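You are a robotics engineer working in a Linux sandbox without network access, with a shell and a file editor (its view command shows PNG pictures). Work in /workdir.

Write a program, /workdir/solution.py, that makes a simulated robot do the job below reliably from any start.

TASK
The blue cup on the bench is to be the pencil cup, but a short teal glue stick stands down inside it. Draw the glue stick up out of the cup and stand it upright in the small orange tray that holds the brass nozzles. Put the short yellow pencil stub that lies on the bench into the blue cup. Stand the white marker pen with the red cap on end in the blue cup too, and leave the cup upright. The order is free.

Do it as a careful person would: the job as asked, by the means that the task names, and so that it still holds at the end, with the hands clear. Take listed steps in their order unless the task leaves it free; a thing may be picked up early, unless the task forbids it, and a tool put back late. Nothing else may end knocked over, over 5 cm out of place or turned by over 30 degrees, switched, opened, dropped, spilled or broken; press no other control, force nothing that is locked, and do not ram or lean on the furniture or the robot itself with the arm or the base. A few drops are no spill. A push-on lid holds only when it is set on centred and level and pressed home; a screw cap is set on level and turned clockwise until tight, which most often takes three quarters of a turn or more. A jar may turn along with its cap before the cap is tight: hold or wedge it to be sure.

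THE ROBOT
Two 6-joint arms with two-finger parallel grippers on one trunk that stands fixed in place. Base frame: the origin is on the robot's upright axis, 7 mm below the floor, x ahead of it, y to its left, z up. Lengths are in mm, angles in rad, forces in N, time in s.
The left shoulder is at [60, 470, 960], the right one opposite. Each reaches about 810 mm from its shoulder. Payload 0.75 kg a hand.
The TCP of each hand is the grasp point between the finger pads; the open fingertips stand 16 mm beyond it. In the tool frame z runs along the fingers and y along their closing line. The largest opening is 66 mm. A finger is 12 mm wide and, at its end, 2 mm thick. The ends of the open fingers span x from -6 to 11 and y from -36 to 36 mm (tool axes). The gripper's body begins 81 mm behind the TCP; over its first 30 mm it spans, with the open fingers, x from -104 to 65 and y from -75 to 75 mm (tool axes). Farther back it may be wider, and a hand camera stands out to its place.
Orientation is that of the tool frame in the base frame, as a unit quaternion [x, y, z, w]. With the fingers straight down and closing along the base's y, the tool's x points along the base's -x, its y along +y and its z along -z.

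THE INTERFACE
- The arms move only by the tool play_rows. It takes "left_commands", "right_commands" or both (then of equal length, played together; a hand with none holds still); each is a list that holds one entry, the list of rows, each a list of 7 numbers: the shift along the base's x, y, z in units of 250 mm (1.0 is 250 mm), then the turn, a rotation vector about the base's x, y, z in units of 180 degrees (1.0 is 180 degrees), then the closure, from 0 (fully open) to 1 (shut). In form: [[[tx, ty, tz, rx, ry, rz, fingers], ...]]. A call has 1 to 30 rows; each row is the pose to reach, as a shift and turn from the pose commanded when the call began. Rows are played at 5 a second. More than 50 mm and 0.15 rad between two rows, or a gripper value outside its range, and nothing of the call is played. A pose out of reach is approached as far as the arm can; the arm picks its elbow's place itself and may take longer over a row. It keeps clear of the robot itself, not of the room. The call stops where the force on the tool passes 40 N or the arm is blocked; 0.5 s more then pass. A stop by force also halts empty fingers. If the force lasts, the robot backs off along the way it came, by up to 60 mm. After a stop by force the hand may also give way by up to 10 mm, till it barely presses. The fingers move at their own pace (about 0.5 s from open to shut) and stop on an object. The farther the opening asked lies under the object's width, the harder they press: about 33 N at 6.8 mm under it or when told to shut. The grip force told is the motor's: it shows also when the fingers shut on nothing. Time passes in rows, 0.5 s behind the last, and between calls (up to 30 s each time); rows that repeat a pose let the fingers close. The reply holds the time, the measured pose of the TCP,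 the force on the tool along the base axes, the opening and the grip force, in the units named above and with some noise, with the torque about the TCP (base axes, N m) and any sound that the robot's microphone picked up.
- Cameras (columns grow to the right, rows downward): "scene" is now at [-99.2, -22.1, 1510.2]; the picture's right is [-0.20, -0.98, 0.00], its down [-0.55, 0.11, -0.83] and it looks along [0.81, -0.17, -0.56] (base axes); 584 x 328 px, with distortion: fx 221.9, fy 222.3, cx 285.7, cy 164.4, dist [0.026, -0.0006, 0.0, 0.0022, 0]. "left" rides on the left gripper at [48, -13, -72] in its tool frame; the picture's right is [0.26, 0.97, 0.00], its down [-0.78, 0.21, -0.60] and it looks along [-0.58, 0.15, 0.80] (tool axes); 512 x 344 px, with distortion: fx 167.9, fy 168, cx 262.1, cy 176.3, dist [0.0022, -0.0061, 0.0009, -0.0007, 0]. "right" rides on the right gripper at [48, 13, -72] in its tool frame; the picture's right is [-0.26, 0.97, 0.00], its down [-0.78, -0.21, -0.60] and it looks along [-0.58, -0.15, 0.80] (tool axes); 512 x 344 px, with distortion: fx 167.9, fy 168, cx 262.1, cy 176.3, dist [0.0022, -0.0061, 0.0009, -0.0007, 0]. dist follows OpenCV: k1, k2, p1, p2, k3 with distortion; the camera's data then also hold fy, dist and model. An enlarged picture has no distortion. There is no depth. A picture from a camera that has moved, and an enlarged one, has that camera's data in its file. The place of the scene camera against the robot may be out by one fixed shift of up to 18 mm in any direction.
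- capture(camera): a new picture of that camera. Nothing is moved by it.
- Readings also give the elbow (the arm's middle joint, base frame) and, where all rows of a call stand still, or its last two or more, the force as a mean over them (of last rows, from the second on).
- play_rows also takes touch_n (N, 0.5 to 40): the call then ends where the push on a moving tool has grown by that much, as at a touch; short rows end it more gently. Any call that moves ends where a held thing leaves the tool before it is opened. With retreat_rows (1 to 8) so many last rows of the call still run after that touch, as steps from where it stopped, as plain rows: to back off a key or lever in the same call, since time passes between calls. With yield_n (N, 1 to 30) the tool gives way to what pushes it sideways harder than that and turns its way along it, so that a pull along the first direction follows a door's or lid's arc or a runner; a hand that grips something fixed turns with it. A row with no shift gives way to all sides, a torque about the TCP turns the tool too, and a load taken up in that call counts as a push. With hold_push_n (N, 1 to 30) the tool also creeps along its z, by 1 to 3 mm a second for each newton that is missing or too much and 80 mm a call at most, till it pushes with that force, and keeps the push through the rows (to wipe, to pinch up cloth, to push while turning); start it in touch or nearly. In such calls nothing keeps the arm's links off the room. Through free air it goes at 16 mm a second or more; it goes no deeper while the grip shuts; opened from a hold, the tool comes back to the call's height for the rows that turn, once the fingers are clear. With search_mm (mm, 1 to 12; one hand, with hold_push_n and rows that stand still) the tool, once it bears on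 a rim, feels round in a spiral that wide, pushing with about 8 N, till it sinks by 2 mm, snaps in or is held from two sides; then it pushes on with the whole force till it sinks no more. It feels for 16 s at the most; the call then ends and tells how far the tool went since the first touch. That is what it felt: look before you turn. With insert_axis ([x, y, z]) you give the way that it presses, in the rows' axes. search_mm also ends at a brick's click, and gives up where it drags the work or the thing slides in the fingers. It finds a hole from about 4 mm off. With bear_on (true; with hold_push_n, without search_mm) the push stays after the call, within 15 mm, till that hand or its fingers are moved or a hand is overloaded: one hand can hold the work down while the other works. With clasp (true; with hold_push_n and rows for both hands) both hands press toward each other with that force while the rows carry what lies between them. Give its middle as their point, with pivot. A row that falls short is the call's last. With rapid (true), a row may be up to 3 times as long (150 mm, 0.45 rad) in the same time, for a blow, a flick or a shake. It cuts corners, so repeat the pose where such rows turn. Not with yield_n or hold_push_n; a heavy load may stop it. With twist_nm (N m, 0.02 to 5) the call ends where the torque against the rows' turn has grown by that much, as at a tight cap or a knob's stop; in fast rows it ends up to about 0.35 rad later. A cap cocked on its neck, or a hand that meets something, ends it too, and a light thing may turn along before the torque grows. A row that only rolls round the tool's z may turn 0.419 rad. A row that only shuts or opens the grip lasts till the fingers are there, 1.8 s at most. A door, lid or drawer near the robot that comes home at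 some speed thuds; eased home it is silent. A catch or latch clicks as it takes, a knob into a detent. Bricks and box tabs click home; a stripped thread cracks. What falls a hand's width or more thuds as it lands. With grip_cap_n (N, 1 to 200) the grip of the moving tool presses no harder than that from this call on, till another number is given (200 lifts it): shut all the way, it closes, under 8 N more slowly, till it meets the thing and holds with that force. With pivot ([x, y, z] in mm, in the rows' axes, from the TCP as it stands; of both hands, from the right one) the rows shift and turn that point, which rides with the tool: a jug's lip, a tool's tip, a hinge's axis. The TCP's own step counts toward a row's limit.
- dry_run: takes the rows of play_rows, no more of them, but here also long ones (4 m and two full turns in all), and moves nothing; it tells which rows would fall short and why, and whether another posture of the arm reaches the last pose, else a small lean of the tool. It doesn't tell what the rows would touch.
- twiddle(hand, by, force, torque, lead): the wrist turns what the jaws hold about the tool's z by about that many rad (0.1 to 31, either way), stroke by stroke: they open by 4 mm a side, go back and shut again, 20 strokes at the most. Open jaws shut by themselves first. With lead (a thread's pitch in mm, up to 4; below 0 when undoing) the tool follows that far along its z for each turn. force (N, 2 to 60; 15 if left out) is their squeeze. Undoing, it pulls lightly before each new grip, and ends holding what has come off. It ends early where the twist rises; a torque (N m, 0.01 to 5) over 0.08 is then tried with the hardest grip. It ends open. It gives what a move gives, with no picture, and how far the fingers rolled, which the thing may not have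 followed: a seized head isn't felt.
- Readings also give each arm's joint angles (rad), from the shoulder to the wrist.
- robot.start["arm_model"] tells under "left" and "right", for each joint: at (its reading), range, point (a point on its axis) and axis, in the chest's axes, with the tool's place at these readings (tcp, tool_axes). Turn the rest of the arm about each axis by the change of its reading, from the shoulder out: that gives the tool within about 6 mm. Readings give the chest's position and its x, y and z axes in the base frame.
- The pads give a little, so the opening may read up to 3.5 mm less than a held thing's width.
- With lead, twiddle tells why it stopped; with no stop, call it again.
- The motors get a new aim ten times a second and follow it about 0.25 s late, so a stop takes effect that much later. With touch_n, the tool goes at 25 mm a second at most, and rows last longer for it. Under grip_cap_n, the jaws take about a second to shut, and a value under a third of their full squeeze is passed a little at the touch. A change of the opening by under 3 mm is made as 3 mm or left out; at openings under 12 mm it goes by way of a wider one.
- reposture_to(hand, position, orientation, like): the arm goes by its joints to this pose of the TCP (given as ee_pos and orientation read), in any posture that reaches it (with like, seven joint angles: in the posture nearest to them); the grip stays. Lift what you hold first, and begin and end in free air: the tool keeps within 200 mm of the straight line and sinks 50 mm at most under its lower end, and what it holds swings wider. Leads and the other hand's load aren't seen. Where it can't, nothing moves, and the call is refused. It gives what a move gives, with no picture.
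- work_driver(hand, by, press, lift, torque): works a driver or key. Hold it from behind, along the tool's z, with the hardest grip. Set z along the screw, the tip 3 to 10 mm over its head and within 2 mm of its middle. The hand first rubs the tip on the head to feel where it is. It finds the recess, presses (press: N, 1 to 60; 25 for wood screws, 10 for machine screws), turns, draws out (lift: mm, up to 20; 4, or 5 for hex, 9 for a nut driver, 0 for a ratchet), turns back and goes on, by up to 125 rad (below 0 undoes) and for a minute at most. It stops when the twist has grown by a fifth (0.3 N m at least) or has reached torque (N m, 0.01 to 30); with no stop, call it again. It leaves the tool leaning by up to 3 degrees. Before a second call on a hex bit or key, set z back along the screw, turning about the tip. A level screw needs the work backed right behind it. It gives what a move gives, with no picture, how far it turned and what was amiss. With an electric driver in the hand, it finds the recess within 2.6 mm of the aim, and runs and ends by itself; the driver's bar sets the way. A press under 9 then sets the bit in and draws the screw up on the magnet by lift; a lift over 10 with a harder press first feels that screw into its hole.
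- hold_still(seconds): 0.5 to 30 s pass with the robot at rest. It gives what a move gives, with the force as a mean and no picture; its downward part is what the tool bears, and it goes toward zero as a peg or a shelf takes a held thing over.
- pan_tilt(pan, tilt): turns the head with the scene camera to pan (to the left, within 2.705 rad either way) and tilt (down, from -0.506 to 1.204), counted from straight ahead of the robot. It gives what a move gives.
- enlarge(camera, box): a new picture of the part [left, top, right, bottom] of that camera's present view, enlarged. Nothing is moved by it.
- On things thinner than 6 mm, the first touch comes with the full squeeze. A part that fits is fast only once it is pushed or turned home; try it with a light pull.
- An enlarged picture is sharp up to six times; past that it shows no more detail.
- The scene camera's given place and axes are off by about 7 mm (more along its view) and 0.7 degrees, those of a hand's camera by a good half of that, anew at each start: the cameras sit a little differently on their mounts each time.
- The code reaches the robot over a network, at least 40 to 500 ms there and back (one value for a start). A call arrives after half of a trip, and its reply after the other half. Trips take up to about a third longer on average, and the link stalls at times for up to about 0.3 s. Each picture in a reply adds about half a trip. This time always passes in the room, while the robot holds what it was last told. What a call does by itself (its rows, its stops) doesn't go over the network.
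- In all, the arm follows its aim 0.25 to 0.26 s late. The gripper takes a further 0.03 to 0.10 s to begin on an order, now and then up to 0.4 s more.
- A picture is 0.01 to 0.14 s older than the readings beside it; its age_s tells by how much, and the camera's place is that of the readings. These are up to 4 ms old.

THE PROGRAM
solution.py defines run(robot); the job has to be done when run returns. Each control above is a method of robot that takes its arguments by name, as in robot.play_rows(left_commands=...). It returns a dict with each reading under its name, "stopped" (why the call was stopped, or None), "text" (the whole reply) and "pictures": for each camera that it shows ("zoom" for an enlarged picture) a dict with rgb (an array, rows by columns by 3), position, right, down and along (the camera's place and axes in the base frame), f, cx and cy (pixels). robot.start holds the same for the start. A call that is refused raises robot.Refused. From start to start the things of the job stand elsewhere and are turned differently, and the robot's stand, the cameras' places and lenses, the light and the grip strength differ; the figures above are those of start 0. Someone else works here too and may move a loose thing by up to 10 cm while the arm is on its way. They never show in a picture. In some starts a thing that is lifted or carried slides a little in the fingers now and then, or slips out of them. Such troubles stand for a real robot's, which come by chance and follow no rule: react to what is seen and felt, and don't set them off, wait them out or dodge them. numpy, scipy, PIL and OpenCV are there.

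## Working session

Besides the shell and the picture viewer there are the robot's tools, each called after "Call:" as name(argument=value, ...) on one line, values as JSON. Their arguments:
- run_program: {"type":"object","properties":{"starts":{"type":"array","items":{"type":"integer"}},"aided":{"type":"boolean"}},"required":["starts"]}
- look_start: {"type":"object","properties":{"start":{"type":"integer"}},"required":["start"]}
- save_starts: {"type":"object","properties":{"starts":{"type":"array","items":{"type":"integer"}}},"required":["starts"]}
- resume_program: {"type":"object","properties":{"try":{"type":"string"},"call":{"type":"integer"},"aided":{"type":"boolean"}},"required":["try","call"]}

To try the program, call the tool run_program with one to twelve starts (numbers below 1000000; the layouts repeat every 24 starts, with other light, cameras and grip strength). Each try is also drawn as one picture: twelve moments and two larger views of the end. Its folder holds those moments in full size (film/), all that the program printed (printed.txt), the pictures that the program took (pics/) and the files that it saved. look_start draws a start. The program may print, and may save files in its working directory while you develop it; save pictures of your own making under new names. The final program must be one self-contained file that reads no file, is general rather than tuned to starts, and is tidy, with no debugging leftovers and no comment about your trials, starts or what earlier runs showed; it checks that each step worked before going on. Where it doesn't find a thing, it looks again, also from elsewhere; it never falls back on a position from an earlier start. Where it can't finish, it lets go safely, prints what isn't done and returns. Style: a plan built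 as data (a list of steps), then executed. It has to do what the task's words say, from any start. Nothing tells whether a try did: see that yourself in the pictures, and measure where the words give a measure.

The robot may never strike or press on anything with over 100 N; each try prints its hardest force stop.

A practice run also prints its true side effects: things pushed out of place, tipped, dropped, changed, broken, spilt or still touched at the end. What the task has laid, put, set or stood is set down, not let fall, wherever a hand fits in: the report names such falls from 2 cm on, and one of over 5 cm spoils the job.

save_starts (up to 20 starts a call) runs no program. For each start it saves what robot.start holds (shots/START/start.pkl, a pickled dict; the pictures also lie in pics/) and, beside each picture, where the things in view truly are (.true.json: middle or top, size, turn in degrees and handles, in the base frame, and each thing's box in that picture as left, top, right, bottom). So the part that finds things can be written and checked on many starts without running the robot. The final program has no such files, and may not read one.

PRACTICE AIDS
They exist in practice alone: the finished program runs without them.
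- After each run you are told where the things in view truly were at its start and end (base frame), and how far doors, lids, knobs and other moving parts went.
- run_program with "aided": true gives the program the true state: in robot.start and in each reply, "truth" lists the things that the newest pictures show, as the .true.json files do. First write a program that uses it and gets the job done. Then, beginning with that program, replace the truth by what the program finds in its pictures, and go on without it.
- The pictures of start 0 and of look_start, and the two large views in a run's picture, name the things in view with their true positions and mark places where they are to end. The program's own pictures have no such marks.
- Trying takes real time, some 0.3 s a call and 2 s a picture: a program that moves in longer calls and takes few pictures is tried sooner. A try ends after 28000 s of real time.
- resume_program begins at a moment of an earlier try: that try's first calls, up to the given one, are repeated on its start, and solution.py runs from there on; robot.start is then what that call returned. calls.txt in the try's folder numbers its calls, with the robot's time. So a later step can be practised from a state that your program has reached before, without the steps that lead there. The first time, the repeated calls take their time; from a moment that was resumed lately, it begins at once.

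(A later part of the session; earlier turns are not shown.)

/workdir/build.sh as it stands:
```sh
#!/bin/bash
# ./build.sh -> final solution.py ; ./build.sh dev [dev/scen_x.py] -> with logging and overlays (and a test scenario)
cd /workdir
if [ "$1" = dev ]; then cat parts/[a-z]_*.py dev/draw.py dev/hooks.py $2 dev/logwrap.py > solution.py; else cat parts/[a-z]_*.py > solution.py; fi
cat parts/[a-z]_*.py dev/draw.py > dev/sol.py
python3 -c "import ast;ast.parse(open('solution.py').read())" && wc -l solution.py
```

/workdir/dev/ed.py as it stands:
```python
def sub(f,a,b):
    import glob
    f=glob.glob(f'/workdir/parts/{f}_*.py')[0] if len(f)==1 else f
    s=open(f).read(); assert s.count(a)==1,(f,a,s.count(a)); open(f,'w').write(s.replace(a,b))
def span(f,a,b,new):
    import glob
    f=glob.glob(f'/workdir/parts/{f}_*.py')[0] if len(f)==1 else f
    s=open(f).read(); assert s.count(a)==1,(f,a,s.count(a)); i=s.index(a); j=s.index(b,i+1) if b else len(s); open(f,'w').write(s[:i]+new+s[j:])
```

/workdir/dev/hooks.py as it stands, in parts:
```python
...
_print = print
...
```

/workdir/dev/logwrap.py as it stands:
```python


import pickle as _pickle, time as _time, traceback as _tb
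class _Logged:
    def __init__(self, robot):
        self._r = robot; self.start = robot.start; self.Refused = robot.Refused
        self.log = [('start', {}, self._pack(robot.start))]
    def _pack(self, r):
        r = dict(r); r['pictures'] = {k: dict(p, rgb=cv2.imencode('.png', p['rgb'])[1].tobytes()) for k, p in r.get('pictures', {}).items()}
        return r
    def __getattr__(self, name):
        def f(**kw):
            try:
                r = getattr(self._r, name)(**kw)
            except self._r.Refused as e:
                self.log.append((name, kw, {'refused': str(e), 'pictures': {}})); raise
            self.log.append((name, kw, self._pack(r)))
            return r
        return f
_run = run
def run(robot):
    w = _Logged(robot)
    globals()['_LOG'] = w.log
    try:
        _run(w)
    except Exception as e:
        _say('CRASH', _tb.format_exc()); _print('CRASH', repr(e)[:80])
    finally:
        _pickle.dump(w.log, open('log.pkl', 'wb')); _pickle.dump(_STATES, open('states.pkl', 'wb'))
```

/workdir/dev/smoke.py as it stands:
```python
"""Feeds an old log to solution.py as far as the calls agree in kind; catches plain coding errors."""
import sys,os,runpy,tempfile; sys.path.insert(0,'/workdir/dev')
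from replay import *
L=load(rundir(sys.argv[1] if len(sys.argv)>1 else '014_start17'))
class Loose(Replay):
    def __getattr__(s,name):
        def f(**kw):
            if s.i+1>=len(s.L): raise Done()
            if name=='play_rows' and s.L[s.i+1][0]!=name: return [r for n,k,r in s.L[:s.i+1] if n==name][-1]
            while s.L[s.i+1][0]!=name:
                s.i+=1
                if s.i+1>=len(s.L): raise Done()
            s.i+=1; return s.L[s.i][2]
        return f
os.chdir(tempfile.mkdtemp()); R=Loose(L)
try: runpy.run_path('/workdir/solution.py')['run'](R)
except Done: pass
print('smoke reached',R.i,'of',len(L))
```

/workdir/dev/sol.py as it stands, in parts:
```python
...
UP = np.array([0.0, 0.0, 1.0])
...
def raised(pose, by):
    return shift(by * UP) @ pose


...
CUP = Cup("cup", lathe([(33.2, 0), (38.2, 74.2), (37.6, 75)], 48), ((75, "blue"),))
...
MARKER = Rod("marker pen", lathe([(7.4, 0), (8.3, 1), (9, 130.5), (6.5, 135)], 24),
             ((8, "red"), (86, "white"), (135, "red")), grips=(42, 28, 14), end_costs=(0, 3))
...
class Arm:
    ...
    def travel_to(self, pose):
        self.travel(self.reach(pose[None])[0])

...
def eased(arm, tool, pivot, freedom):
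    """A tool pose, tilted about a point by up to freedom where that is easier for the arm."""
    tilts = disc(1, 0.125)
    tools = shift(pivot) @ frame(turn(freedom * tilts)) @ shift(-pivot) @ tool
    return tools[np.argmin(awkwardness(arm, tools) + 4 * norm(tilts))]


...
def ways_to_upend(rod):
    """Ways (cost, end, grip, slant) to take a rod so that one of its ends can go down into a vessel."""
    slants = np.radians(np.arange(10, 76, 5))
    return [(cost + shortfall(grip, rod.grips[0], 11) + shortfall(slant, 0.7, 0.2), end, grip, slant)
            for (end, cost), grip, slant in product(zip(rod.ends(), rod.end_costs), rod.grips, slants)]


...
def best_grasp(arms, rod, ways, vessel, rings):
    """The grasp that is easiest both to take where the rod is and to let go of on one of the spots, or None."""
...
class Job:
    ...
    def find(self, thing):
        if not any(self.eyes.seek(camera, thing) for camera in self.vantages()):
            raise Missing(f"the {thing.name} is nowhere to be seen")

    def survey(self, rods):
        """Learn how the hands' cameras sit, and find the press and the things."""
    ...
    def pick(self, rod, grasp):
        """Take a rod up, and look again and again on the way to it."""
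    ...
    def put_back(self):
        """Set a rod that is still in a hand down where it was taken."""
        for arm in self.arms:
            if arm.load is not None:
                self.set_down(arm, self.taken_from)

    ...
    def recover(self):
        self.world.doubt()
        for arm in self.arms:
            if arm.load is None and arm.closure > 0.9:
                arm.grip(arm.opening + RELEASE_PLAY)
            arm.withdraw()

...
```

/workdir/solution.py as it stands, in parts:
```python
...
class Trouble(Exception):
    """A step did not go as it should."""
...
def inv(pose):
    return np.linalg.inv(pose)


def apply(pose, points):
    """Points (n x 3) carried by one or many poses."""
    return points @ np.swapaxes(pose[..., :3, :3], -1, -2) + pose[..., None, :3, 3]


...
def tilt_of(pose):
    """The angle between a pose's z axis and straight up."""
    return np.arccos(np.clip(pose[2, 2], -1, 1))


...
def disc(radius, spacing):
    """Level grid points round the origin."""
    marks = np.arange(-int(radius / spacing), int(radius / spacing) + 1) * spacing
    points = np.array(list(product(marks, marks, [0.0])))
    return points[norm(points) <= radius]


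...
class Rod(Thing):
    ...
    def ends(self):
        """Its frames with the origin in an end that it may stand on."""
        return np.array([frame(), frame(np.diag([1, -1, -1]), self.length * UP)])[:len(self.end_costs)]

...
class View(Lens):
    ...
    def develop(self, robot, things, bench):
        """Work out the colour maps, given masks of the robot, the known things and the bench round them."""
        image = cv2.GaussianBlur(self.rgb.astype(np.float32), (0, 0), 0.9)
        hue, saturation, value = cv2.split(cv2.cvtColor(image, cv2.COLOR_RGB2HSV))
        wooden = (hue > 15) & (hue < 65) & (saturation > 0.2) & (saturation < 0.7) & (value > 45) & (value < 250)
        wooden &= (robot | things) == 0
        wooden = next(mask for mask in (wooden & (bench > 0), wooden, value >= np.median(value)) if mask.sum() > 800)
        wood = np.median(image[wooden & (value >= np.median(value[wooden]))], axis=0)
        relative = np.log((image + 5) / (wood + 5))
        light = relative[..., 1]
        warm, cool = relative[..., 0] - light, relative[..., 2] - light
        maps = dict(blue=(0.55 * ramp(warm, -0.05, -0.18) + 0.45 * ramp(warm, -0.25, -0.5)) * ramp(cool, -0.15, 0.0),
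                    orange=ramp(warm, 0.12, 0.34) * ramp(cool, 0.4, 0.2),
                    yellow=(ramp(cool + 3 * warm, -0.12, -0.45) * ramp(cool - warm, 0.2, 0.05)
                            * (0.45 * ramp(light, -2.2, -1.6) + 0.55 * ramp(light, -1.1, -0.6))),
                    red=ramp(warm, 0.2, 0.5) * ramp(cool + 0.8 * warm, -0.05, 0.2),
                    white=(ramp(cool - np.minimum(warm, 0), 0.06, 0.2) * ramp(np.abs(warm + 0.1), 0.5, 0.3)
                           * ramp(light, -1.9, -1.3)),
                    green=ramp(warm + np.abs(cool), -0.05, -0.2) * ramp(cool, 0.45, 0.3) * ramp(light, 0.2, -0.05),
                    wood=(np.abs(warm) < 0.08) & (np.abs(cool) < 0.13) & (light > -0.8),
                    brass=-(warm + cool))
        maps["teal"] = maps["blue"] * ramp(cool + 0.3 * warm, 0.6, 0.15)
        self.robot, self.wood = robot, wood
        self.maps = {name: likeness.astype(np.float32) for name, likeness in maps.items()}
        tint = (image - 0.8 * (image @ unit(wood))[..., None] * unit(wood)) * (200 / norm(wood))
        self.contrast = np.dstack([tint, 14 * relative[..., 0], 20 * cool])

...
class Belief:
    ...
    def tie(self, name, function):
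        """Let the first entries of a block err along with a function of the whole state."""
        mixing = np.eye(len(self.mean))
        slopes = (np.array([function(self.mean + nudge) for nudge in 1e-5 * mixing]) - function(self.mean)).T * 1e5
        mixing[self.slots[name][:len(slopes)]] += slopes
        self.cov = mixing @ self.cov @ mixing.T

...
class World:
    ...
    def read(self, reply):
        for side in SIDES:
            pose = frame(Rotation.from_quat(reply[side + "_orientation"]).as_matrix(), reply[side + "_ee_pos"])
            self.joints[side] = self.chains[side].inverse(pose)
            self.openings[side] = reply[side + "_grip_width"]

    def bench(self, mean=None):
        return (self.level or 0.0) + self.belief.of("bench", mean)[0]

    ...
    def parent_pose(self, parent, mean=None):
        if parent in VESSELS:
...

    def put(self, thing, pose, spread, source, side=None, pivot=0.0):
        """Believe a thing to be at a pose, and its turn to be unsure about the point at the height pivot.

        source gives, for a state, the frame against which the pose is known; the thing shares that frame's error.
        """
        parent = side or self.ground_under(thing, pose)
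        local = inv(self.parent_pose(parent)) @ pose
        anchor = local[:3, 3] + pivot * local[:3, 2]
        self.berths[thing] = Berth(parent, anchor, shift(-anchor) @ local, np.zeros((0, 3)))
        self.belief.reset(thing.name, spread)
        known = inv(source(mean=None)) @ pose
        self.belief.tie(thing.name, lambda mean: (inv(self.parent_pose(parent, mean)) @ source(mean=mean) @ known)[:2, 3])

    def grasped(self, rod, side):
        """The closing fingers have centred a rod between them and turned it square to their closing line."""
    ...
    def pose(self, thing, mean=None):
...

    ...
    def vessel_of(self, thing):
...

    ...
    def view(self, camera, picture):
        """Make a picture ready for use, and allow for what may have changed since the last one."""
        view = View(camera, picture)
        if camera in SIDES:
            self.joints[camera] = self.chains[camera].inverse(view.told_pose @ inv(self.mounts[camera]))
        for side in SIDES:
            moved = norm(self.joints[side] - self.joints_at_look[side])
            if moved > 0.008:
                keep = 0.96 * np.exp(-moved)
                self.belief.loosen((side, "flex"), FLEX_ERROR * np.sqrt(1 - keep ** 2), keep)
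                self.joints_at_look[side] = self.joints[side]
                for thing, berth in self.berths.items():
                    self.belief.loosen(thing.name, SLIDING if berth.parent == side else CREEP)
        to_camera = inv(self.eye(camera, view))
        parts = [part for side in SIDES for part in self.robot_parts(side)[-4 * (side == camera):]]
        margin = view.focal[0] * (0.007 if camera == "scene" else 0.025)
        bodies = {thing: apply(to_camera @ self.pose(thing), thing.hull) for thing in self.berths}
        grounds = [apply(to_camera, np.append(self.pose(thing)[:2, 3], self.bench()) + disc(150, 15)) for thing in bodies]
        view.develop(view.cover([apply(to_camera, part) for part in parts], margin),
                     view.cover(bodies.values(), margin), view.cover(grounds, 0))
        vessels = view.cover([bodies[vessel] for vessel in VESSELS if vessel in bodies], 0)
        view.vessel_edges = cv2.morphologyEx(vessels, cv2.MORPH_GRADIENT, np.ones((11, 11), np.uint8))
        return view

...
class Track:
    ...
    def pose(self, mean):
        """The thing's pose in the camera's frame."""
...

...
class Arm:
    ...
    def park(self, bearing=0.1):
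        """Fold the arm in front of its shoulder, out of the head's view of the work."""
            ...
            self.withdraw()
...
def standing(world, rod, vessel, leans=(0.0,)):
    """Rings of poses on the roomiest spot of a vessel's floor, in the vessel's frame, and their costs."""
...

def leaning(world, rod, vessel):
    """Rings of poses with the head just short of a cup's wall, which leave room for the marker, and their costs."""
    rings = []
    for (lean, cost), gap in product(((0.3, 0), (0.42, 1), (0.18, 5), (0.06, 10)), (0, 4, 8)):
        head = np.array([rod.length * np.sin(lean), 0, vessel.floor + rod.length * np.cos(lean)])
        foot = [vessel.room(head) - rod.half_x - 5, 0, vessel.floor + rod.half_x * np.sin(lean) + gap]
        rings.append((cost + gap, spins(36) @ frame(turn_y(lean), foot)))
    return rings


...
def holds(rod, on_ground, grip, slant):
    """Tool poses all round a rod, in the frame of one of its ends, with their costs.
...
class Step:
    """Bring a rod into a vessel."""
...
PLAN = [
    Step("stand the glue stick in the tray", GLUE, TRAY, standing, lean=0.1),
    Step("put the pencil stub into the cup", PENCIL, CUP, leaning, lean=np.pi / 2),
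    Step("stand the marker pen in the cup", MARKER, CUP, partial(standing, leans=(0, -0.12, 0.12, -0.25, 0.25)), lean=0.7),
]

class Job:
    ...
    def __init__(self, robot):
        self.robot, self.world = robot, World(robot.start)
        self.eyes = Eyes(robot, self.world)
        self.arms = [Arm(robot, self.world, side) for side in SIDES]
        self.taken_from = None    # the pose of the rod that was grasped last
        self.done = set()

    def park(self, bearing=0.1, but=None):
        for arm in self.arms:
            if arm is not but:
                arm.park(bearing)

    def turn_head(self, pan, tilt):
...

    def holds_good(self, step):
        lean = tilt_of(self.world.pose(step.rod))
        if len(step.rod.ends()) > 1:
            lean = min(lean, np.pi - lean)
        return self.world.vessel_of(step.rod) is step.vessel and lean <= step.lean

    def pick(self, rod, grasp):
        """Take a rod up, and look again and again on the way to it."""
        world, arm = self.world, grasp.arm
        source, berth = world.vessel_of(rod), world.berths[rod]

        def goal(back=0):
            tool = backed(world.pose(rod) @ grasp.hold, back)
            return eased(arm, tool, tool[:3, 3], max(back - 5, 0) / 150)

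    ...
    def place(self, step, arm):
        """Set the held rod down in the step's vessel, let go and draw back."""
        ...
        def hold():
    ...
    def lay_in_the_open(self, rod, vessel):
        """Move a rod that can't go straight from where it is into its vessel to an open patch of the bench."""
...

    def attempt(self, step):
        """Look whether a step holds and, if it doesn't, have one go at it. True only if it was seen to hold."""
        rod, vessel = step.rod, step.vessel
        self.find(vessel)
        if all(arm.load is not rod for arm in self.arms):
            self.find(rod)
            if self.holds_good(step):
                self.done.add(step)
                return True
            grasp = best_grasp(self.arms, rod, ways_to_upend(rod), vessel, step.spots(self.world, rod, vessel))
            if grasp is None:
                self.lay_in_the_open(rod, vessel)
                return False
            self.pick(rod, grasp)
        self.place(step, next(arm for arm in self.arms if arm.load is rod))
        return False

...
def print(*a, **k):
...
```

```bash
cd /workdir && python3 dev/grips.py 16 marker > /tmp/g.txt; grep -v "^2[012]_" /tmp/g.txt | awk '{k=($6>70)?"cap":"body"; n[k]++; if($NF=="SLIP")s[k]++} END{for(k in n)print k,n[k],s[k]}'; grep -v "^2[012]_" /tmp/g.txt | grep SLIP; grep -v "^2[012]_" /tmp/g.txt | grep -v SLIP | awk '$6>70{printf "%s:%s,d%s,%s  ", $1,$6,$12,$15}'
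```

```text
cap 36 8
body 28 2
16_20 35 roll -0.01 at  91 depth  5.8 y  1.7 depth  5.4 y  1.1 [19.1, 0.0, 7.9, 7.9] SLIP
17_20 35 roll  0.11 at  91 depth  3.0 y  1.5 depth  2.8 y  1.5 [18.8, 18.8, 0.0, 7.9] SLIP
18_53 -15 roll -0.55 at  38 depth  3.6 y  6.2 depth  2.4 y  9.0 [14.8, 14.8, 0.0, 8.1] SLIP
18_63 25 roll -0.11 at  95 depth  5.5 y  0.3 depth  5.5 y  0.1 [19.2, 19.2, 0.0, 8.0] SLIP
18_65 35 roll  0.01 at  95 depth  4.3 y -1.2 depth  4.3 y -1.9 [16.8, 6.3, 14.1, 14.1] SLIP
19_53 0 roll -0.53 at   9 depth  2.5 y  1.8 depth  2.5 y  1.5 [15.4, 0.0, 8.1, 8.1] SLIP
19_66 35 roll -0.01 at  92 depth  4.3 y  2.0 depth  4.3 y  3.3 [19.0, 0.0, 8.2, 8.2] SLIP
23_105 30 roll -0.01 at  92 depth  4.4 y  2.2 depth  4.5 y  2.4 [19.0, 0.0, 8.0, 8.0] SLIP
24_122 35 roll -0.01 at  92 depth  4.8 y  3.3 depth  4.6 y  4.4 [19.2, 19.2, 0.0, 8.0] SLIP
24_122 35 roll  0.00 at  93 depth  4.5 y  0.7 depth  4.6 y  0.8 [17.2, 17.2, 0.0, 8.0] SLIP
16_20:91,d5.6,[16.8,  16_22:95,d1.1,[18.4,  16_49:93,d2.9,[18.7,  16_50:93,d4.8,[18.8,  16_51:92,d3.8,[18.7,  17_23:93,d4.6,[19.0,  17_51:89,d2.6,[18.6,  17_52:92,d5.2,[19.0,  18_57:90,d4.6,[19.0,  18_60:94,d3.3,[19.2,  18_62:94,d4.5,[19.0,  18_65:95,d5.0,[18.3,  19_57:127,d2.9,[19.2,  19_57:93,d4.7,[19.2,  19_66:93,d3.7,[16.7,  19_68:93,d4.2,[19.0,  23_105:91,d4.7,[18.8,  23_108:92,d3.2,[19.1,  23_110:92,d4.7,[18.9,  23_111:95,d3.9,[19.3,  23_113:95,d3.8,[16.8,  24_114:93,d4.9,[18.7,  24_116:89,d2.3,[19.0,  24_118:95,d0.9,[18.3,  24_119:93,d4.9,[18.9,  24_122:93,d5.4,[18.0,  24_123:90,d3.2,[18.6,  24_124:90,d4.1,[19.1,  
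```

```bash
cd /workdir && cat > dev/scen_grips.py <<'E'


def _execute(self, plan):
    world = self.world
    self.survey([MARKER])
    out = []
    for cycle in range(10):
        kind = (cycle + int(self.robot.start['left_ee_pos'][0])) % 2
        try:
            self.find(MARKER)
            ways = [w for w in ways_to_upend(MARKER) if (w[1][2, 2] < 0) == kind and w[2] == 42]
            grasp = best_grasp(self.arms, MARKER, ways, CUP, plan[2].spots(world, MARKER, CUP))
            if grasp is None:
                out.append('cb'[kind] + '-'); continue
            tag = 'cb'[kind] + f'{grasp.cost:.0f}'
            out.append(tag)
            self.pick(MARKER, grasp)
            arm = grasp.arm
            out[-1] += f'/{arm.opening:.0f}'
            low = arm.tool
            arm.travel_to(eased(arm, raised(low, 60), low[:3, 3] + 60 * UP, 0.5))
            self.put_back()
        except Missing:
            break
        except Trouble as t:
            out[-1] += 'SLIP' if isinstance(t, Dropped) else '?'
            with suppress(Trouble):
                self.recover(); self.put_back()
    _print(*out)
Job.execute = _execute
E
./build.sh dev dev/scen_grips.py; python3 dev/smoke.py 016_start50 | tail -3
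```

```text
1784 solution.py
CRASH KeyError('scene')
smoke reached 134 of 158
```

Call:
run_program(starts=[122,114,119,116,108,65], aided=true)

```text
start 122: the program ran to its end; ended at 305 s after 188 calls; force stops 0; side effects: none; picture: runs/025_start122/film.png
truly, at the start (base frame, mm): glue stick middle [536.0, 27.0, 909.0], turned -132.0 degrees; screw tray top [479.0, 129.0, 855.0], turned -22.0 degrees; carpenter pencil middle [409.0, 172.0, 855.0], turned 140.0 degrees; printed cup middle [536.0, 27.0, 889.0], turned -132.0 degrees; marker pen middle [542.0, -167.0, 861.0], turned 175.0 degrees; screw tray middle [479.0, 129.0, 864.0], turned -22.0 degrees; ball bearing middle [631.0, 116.0, 855.0], turned -132.0 degrees
truly, at the end (base frame, mm): glue stick middle [536.0, 27.0, 909.0], turned -132.0 degrees; screw tray top [479.0, 129.0, 855.0], turned -22.0 degrees; carpenter pencil middle [409.0, 172.0, 855.0], turned 140.0 degrees; printed cup middle [536.0, 27.0, 889.0], turned -132.0 degrees; marker pen middle [602.0, -146.0, 861.0], turned 174.0 degrees; hex driver middle [734.0, 21.0, 858.0], turned -132.0 degrees; ball bearing middle [661.0, 90.0, 855.0], turned -132.0 degrees; brass nozzle middle [488.0, 117.0, 860.0], turned -32.0 degrees; ball bearing middle [631.0, 116.0, 855.0], turned -132.0 degrees; screw tray middle [479.0, 129.0, 864.0], turned -22.0 degrees; brass nozzle middle [465.0, 127.0, 860.0], turned -32.0 degrees; printed wheel middle [686.0, 162.0, 858.0], turned -132.0 degrees; parts tray middle [925.0, 39.0, 864.0], turned -42.0 degrees
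b16? c1/19 b- c1/19 b- c1/19 b- c1/19 b- c1/19SLIP

start 114: the program ran to its end; ended at 631 s after 353 calls; force stops 0; side effects: none; picture: runs/025_start114/film.png
truly, at the start (base frame, mm): glue stick middle [536.0, 2.0, 922.0], turned -139.0 degrees; screw tray top [554.0, 244.0, 868.0], turned -104.0 degrees; carpenter pencil middle [336.0, 56.0, 868.0], turned -116.0 degrees; printed cup middle [536.0, 2.0, 903.0], turned -139.0 degrees; marker pen middle [476.0, -113.0, 874.0], turned 172.0 degrees; screw tray middle [554.0, 244.0, 877.0], turned -104.0 degrees
truly, at the end (base frame, mm): glue stick middle [536.0, 2.0, 922.0], turned -139.0 degrees; screw tray top [554.0, 244.0, 868.0], turned -104.0 degrees; carpenter pencil middle [336.0, 56.0, 868.0], turned -116.0 degrees; printed cup middle [536.0, 2.0, 903.0], turned -139.0 degrees; marker pen middle [526.0, -126.0, 875.0], turned 151.0 degrees; brass nozzle middle [550.0, 258.0, 873.0], turned -114.0 degrees; brass nozzle middle [543.0, 233.0, 873.0], turned -114.0 degrees; screw tray middle [554.0, 244.0, 877.0], turned -104.0 degrees
truly, parts that move: press ram slides from 0 (shut) to 62 (open) mm: -0 at the start, -0 to -0 on the way, -0 at the end; press lever turns from 0 (shut) to 110 (open) degrees: -0 at the start, -0 to -0 on the way, -0 at the end
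b15/16SLIP c1/17 b15/16 c1/17 b15/16SLIP c1/17 b13/16 c1/16 b14/16 c1/17

start 119: the program ran to its end; ended at 652 s after 358 calls; force stops 0; side effects: none; picture: runs/025_start119/film.png
truly, at the start (base frame, mm): glue stick middle [518.0, 40.0, 917.0], turned -129.0 degrees; screw tray top [494.0, 220.0, 862.0], turned -151.0 degrees; carpenter pencil middle [434.0, -11.0, 862.0], turned -37.0 degrees; printed cup middle [518.0, 40.0, 897.0], turned -129.0 degrees; marker pen middle [496.0, -96.0, 868.0], turned 169.0 degrees; screw tray middle [494.0, 220.0, 872.0], turned -151.0 degrees; ball bearing middle [607.0, 135.0, 863.0], turned -129.0 degrees
truly, at the end (base frame, mm): glue stick middle [518.0, 40.0, 917.0], turned -129.0 degrees; screw tray top [494.0, 220.0, 862.0], turned -151.0 degrees; carpenter pencil middle [434.0, -11.0, 862.0], turned -37.0 degrees; printed cup middle [518.0, 40.0, 897.0], turned -129.0 degrees; marker pen middle [510.0, -82.0, 868.0], turned 173.0 degrees; screw tray middle [494.0, 220.0, 872.0], turned -151.0 degrees; press ram middle [675.0, 427.0, 1022.0], slid to -0.0 (shut 0.0, open 62.0)
truly, parts that move: press ram slides from 0 (shut) to 62 (open) mm: -0 at the start, -0 to -0 on the way, -0 at the end
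c1/19 b17/16 c1/19 b19/15 c1/19 b20/15 c1/19 b22/15 c1/19 b26/16

start 116: the program ran to its end; ended at 560 s after 329 calls; force stops 4, the hardest at 42 N; side effects: none; picture: runs/025_start116/film.png
truly, at the start (base frame, mm): glue stick middle [374.0, -382.0, 923.0], turned 178.0 degrees; screw tray top [475.0, -262.0, 869.0], turned 164.0 degrees; carpenter pencil middle [321.0, -207.0, 869.0], turned 21.0 degrees; printed cup middle [374.0, -382.0, 903.0], turned 178.0 degrees; marker pen middle [310.0, -494.0, 875.0], turned 144.0 degrees; ball bearing middle [504.0, -396.0, 869.0], turned 178.0 degrees; ball bearing middle [503.0, -436.0, 869.0], turned 178.0 degrees; screw tray middle [475.0, -262.0, 878.0], turned 164.0 degrees; hex driver middle [498.0, -536.0, 872.0], turned 178.0 degrees; printed wheel middle [573.0, -408.0, 872.0], turned 178.0 degrees; sanding block middle [655.0, -361.0, 881.0], turned 178.0 degrees
truly, at the end (base frame, mm): glue stick middle [374.0, -382.0, 923.0], turned 178.0 degrees; screw tray top [475.0, -262.0, 869.0], turned 164.0 degrees; carpenter pencil middle [321.0, -207.0, 869.0], turned 21.0 degrees; printed cup middle [374.0, -382.0, 903.0], turned 178.0 degrees; marker pen middle [340.0, -497.0, 875.0], turned 142.0 degrees; ball bearing middle [503.0, -436.0, 869.0], turned 178.0 degrees; ball bearing middle [504.0, -396.0, 869.0], turned 178.0 degrees; hex driver middle [498.0, -536.0, 872.0], turned 178.0 degrees; screw tray middle [475.0, -262.0, 878.0], turned 164.0 degrees; printed wheel middle [573.0, -408.0, 872.0], turned 178.0 degrees
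c1/19 b4/16 c1/19 b4/16 c1/19 b4/16 c1/19 b4/16 c1/19 b4/16

start 108: the program ran to its end; ended at 288 s after 183 calls; force stops 0; side effects: none; picture: runs/025_start108/film.png
truly, at the start (base frame, mm): glue stick middle [532.0, 23.0, 926.0], turned -134.0 degrees; screw tray top [491.0, 115.0, 872.0], turned -133.0 degrees; carpenter pencil middle [426.0, 30.0, 872.0], turned 110.0 degrees; printed cup middle [532.0, 23.0, 906.0], turned -134.0 degrees; marker pen middle [621.0, -118.0, 878.0], turned -139.0 degrees; screw tray middle [491.0, 115.0, 881.0], turned -133.0 degrees; ball bearing middle [630.0, 109.0, 872.0], turned -134.0 degrees; ball bearing middle [659.0, 81.0, 872.0], turned -134.0 degrees
truly, at the end (base frame, mm): glue stick middle [532.0, 23.0, 926.0], turned -134.0 degrees; screw tray top [491.0, 115.0, 872.0], turned -133.0 degrees; carpenter pencil middle [426.0, 30.0, 872.0], turned 110.0 degrees; printed cup middle [532.0, 23.0, 906.0], turned -134.0 degrees; marker pen middle [631.0, -111.0, 878.0], turned -139.0 degrees
c1/19 b- c1/19 b- c1/19 b- c2/19 b- c1/19 b-

start 65: the program ran to its end; ended at 502 s after 337 calls; force stops 0; side effects: none; picture: runs/025_start65/film.png
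truly, at the start (base frame, mm): glue stick middle [546.0, 5.0, 923.0], turned -130.0 degrees; screw tray top [527.0, 202.0, 868.0], turned 128.0 degrees; carpenter pencil middle [365.0, 86.0, 869.0], turned -19.0 degrees; printed cup middle [546.0, 5.0, 903.0], turned -130.0 degrees; marker pen middle [550.0, -96.0, 874.0], turned -45.0 degrees; screw tray middle [527.0, 202.0, 878.0], turned 128.0 degrees; ball bearing middle [638.0, 97.0, 869.0], turned -130.0 degrees
truly, at the end (base frame, mm): glue stick middle [546.0, 5.0, 923.0], turned -130.0 degrees; screw tray top [527.0, 202.0, 868.0], turned 128.0 degrees; carpenter pencil middle [365.0, 86.0, 869.0], turned -19.0 degrees; printed cup middle [546.0, 5.0, 903.0], turned -130.0 degrees; marker pen middle [484.0, -69.0, 873.0], turned -58.0 degrees; screw tray middle [527.0, 202.0, 878.0], turned 128.0 degrees
c9/17 b17/15 c12? b8/16 c1/17 b9/16 c1/16 b9/16 c1/16 b9/16
```

```bash
cd /workdir && python3 - <<'E'
import sys; sys.path.insert(0,'dev')
from ed import *
span('h','    def attempt(self, step):',None,'''    def verify(self, step):
        """Find a step's vessel and rod, and tell whether the step holds."""
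        self.find(step.vessel)
        if self.holder(step.rod):
            return False
        self.find(step.rod)
        lean = min(tilt_of(self.world.pose(step.rod) @ end) for end in step.rod.ends())
        return self.world.vessel_of(step.rod) is step.vessel and lean <= step.lean

    def attempt(self, step):
        rod, vessel = step.rod, step.vessel
        if not self.holder(rod):
            self.put_back()
            grasp = best_grasp(self.arms, rod, ways_to_upend(rod), vessel, step.spots(self.world, rod, vessel))
            if grasp is None:
                self.lay_in_the_open(rod, vessel)
                return
            self.pick(rod, grasp)
        self.place(step, self.holder(rod))

    def carry_out(self, step):
        """Work at a step until it is seen to hold. Returns what is amiss, or None."""
        amiss = Trouble("it wasn't seen to hold")
        for attempts_left in range(self.ATTEMPTS, -1, -1):
            try:
                if self.verify(step):
                    self.done.add(step)
                    return None
                if attempts_left:
                    self.attempt(step)
            except self.setbacks as setback:
                amiss = setback
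                print(f"{step.aim}: {setback}")
                with suppress(*self.setbacks):
                    self.recover()
                if isinstance(setback, Missing):
                    break
        with suppress(*self.setbacks):
            self.put_back()
        return amiss

    def execute(self, plan):
        """Do the steps, then see again to those whose rod stands out of its vessel and so may have been upset."""
        with suppress(*self.setbacks):
            self.survey([step.rod for step in plan])
        amiss = {step: self.carry_out(step) for step in plan}
        for step in plan:
            if amiss[step] is None and step.sticks_out:
                amiss[step] = self.carry_out(step)
        with suppress(*self.setbacks):
            self.park()
        for step in plan:
            print(f"{step.aim}: " + ("done" if amiss[step] is None else f"NOT done, {amiss[step]}"))


def run(robot):
    Job(robot).execute(PLAN)
''')
span('h','    def holds_good(self, step):','    def pick(','')
sub('h','''        self.done = set()

''','''        self.done = set()
        self.setbacks = (Trouble, robot.Refused)

    def holder(self, rod):
        return next((arm for arm in self.arms if arm.load is rod), None)

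''')
sub('h','''    Step("stand the marker pen in the cup", MARKER, CUP, partial(standing, leans=(0, -0.12, 0.12, -0.25, 0.25)), lean=0.7),
''','''    Step("stand the marker pen in the cup", MARKER, CUP, nearly_standing, lean=0.7),
''')
sub('g','''def leaning(world''','''def nearly_standing(world, rod, vessel):
    return standing(world, rod, vessel, leans=(0.0, -0.12, 0.12, -0.25, 0.25))


def leaning(world''')
sub('c','self.robot, self.wood = robot, wood','self.robot = robot')
sub('d','''        self.belief.tie(thing.name, lambda mean: (inv(self.parent_pose(parent, mean)) @ source(mean=mean) @ known)[:2, 3])
''','''        self.belief.tie(thing.name,
                        lambda mean: (inv(self.parent_pose(parent, mean)) @ source(mean=mean) @ known)[:2, 3])
''')
sub('d','''        grounds = [apply(to_camera, np.append(self.pose(thing)[:2, 3], self.bench()) + disc(150, 15)) for thing in bodies]
''','''        grounds = [apply(to_camera, np.append(self.pose(thing)[:2, 3], self.bench()) + disc(150, 15))
                   for thing in bodies]
''')
E
./build.sh; awk 'length>120{print FILENAME":"FNR": "length}' solution.py; python3 -m pyflakes solution.py 2>&1 | head; python3 - <<'E'
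import ast,re,collections
s=open('/workdir/solution.py').read(); t=ast.parse(s)
names=set()
for n in ast.walk(t):
    if isinstance(n,(ast.FunctionDef,ast.ClassDef)): names.add(n.name)
    if isinstance(n,ast.Attribute) and isinstance(n.ctx,ast.Store): names.add(n.attr)
    if isinstance(n,ast.Name) and isinstance(n.ctx,ast.Store): names.add(n.id)
    if isinstance(n,ast.arg): names.add(n.arg)
    if isinstance(n,ast.alias): names.add(n.asname or n.name)
print('used once:',[n for n in names if len(re.findall(r'\b'+n+r'\b',s))<2])
for f in ast.walk(t):
    if isinstance(f,ast.FunctionDef):
        st={n.id for n in ast.walk(f) if isinstance(n,ast.Name) and isinstance(n.ctx,ast.Store)}|{a.arg for a in f.args.args}
        ld={n.id for n in ast.walk(f) if isinstance(n,ast.Name) and isinstance(n.ctx,ast.Load)}
        if st-ld-{'_','self'}: print(f.name,st-ld-{'_','self'})
E
```

```text
1677 solution.py
python3.13: No module named pyflakes
used once: ['__len__', '__post_init__', 'run']
leaning {'world'}
```

```bash
cd /workdir && ./build.sh dev && python3 dev/smoke.py 024_start114 | tail -4
```

```text
1764 solution.py
smoke reached 160 of 161
```

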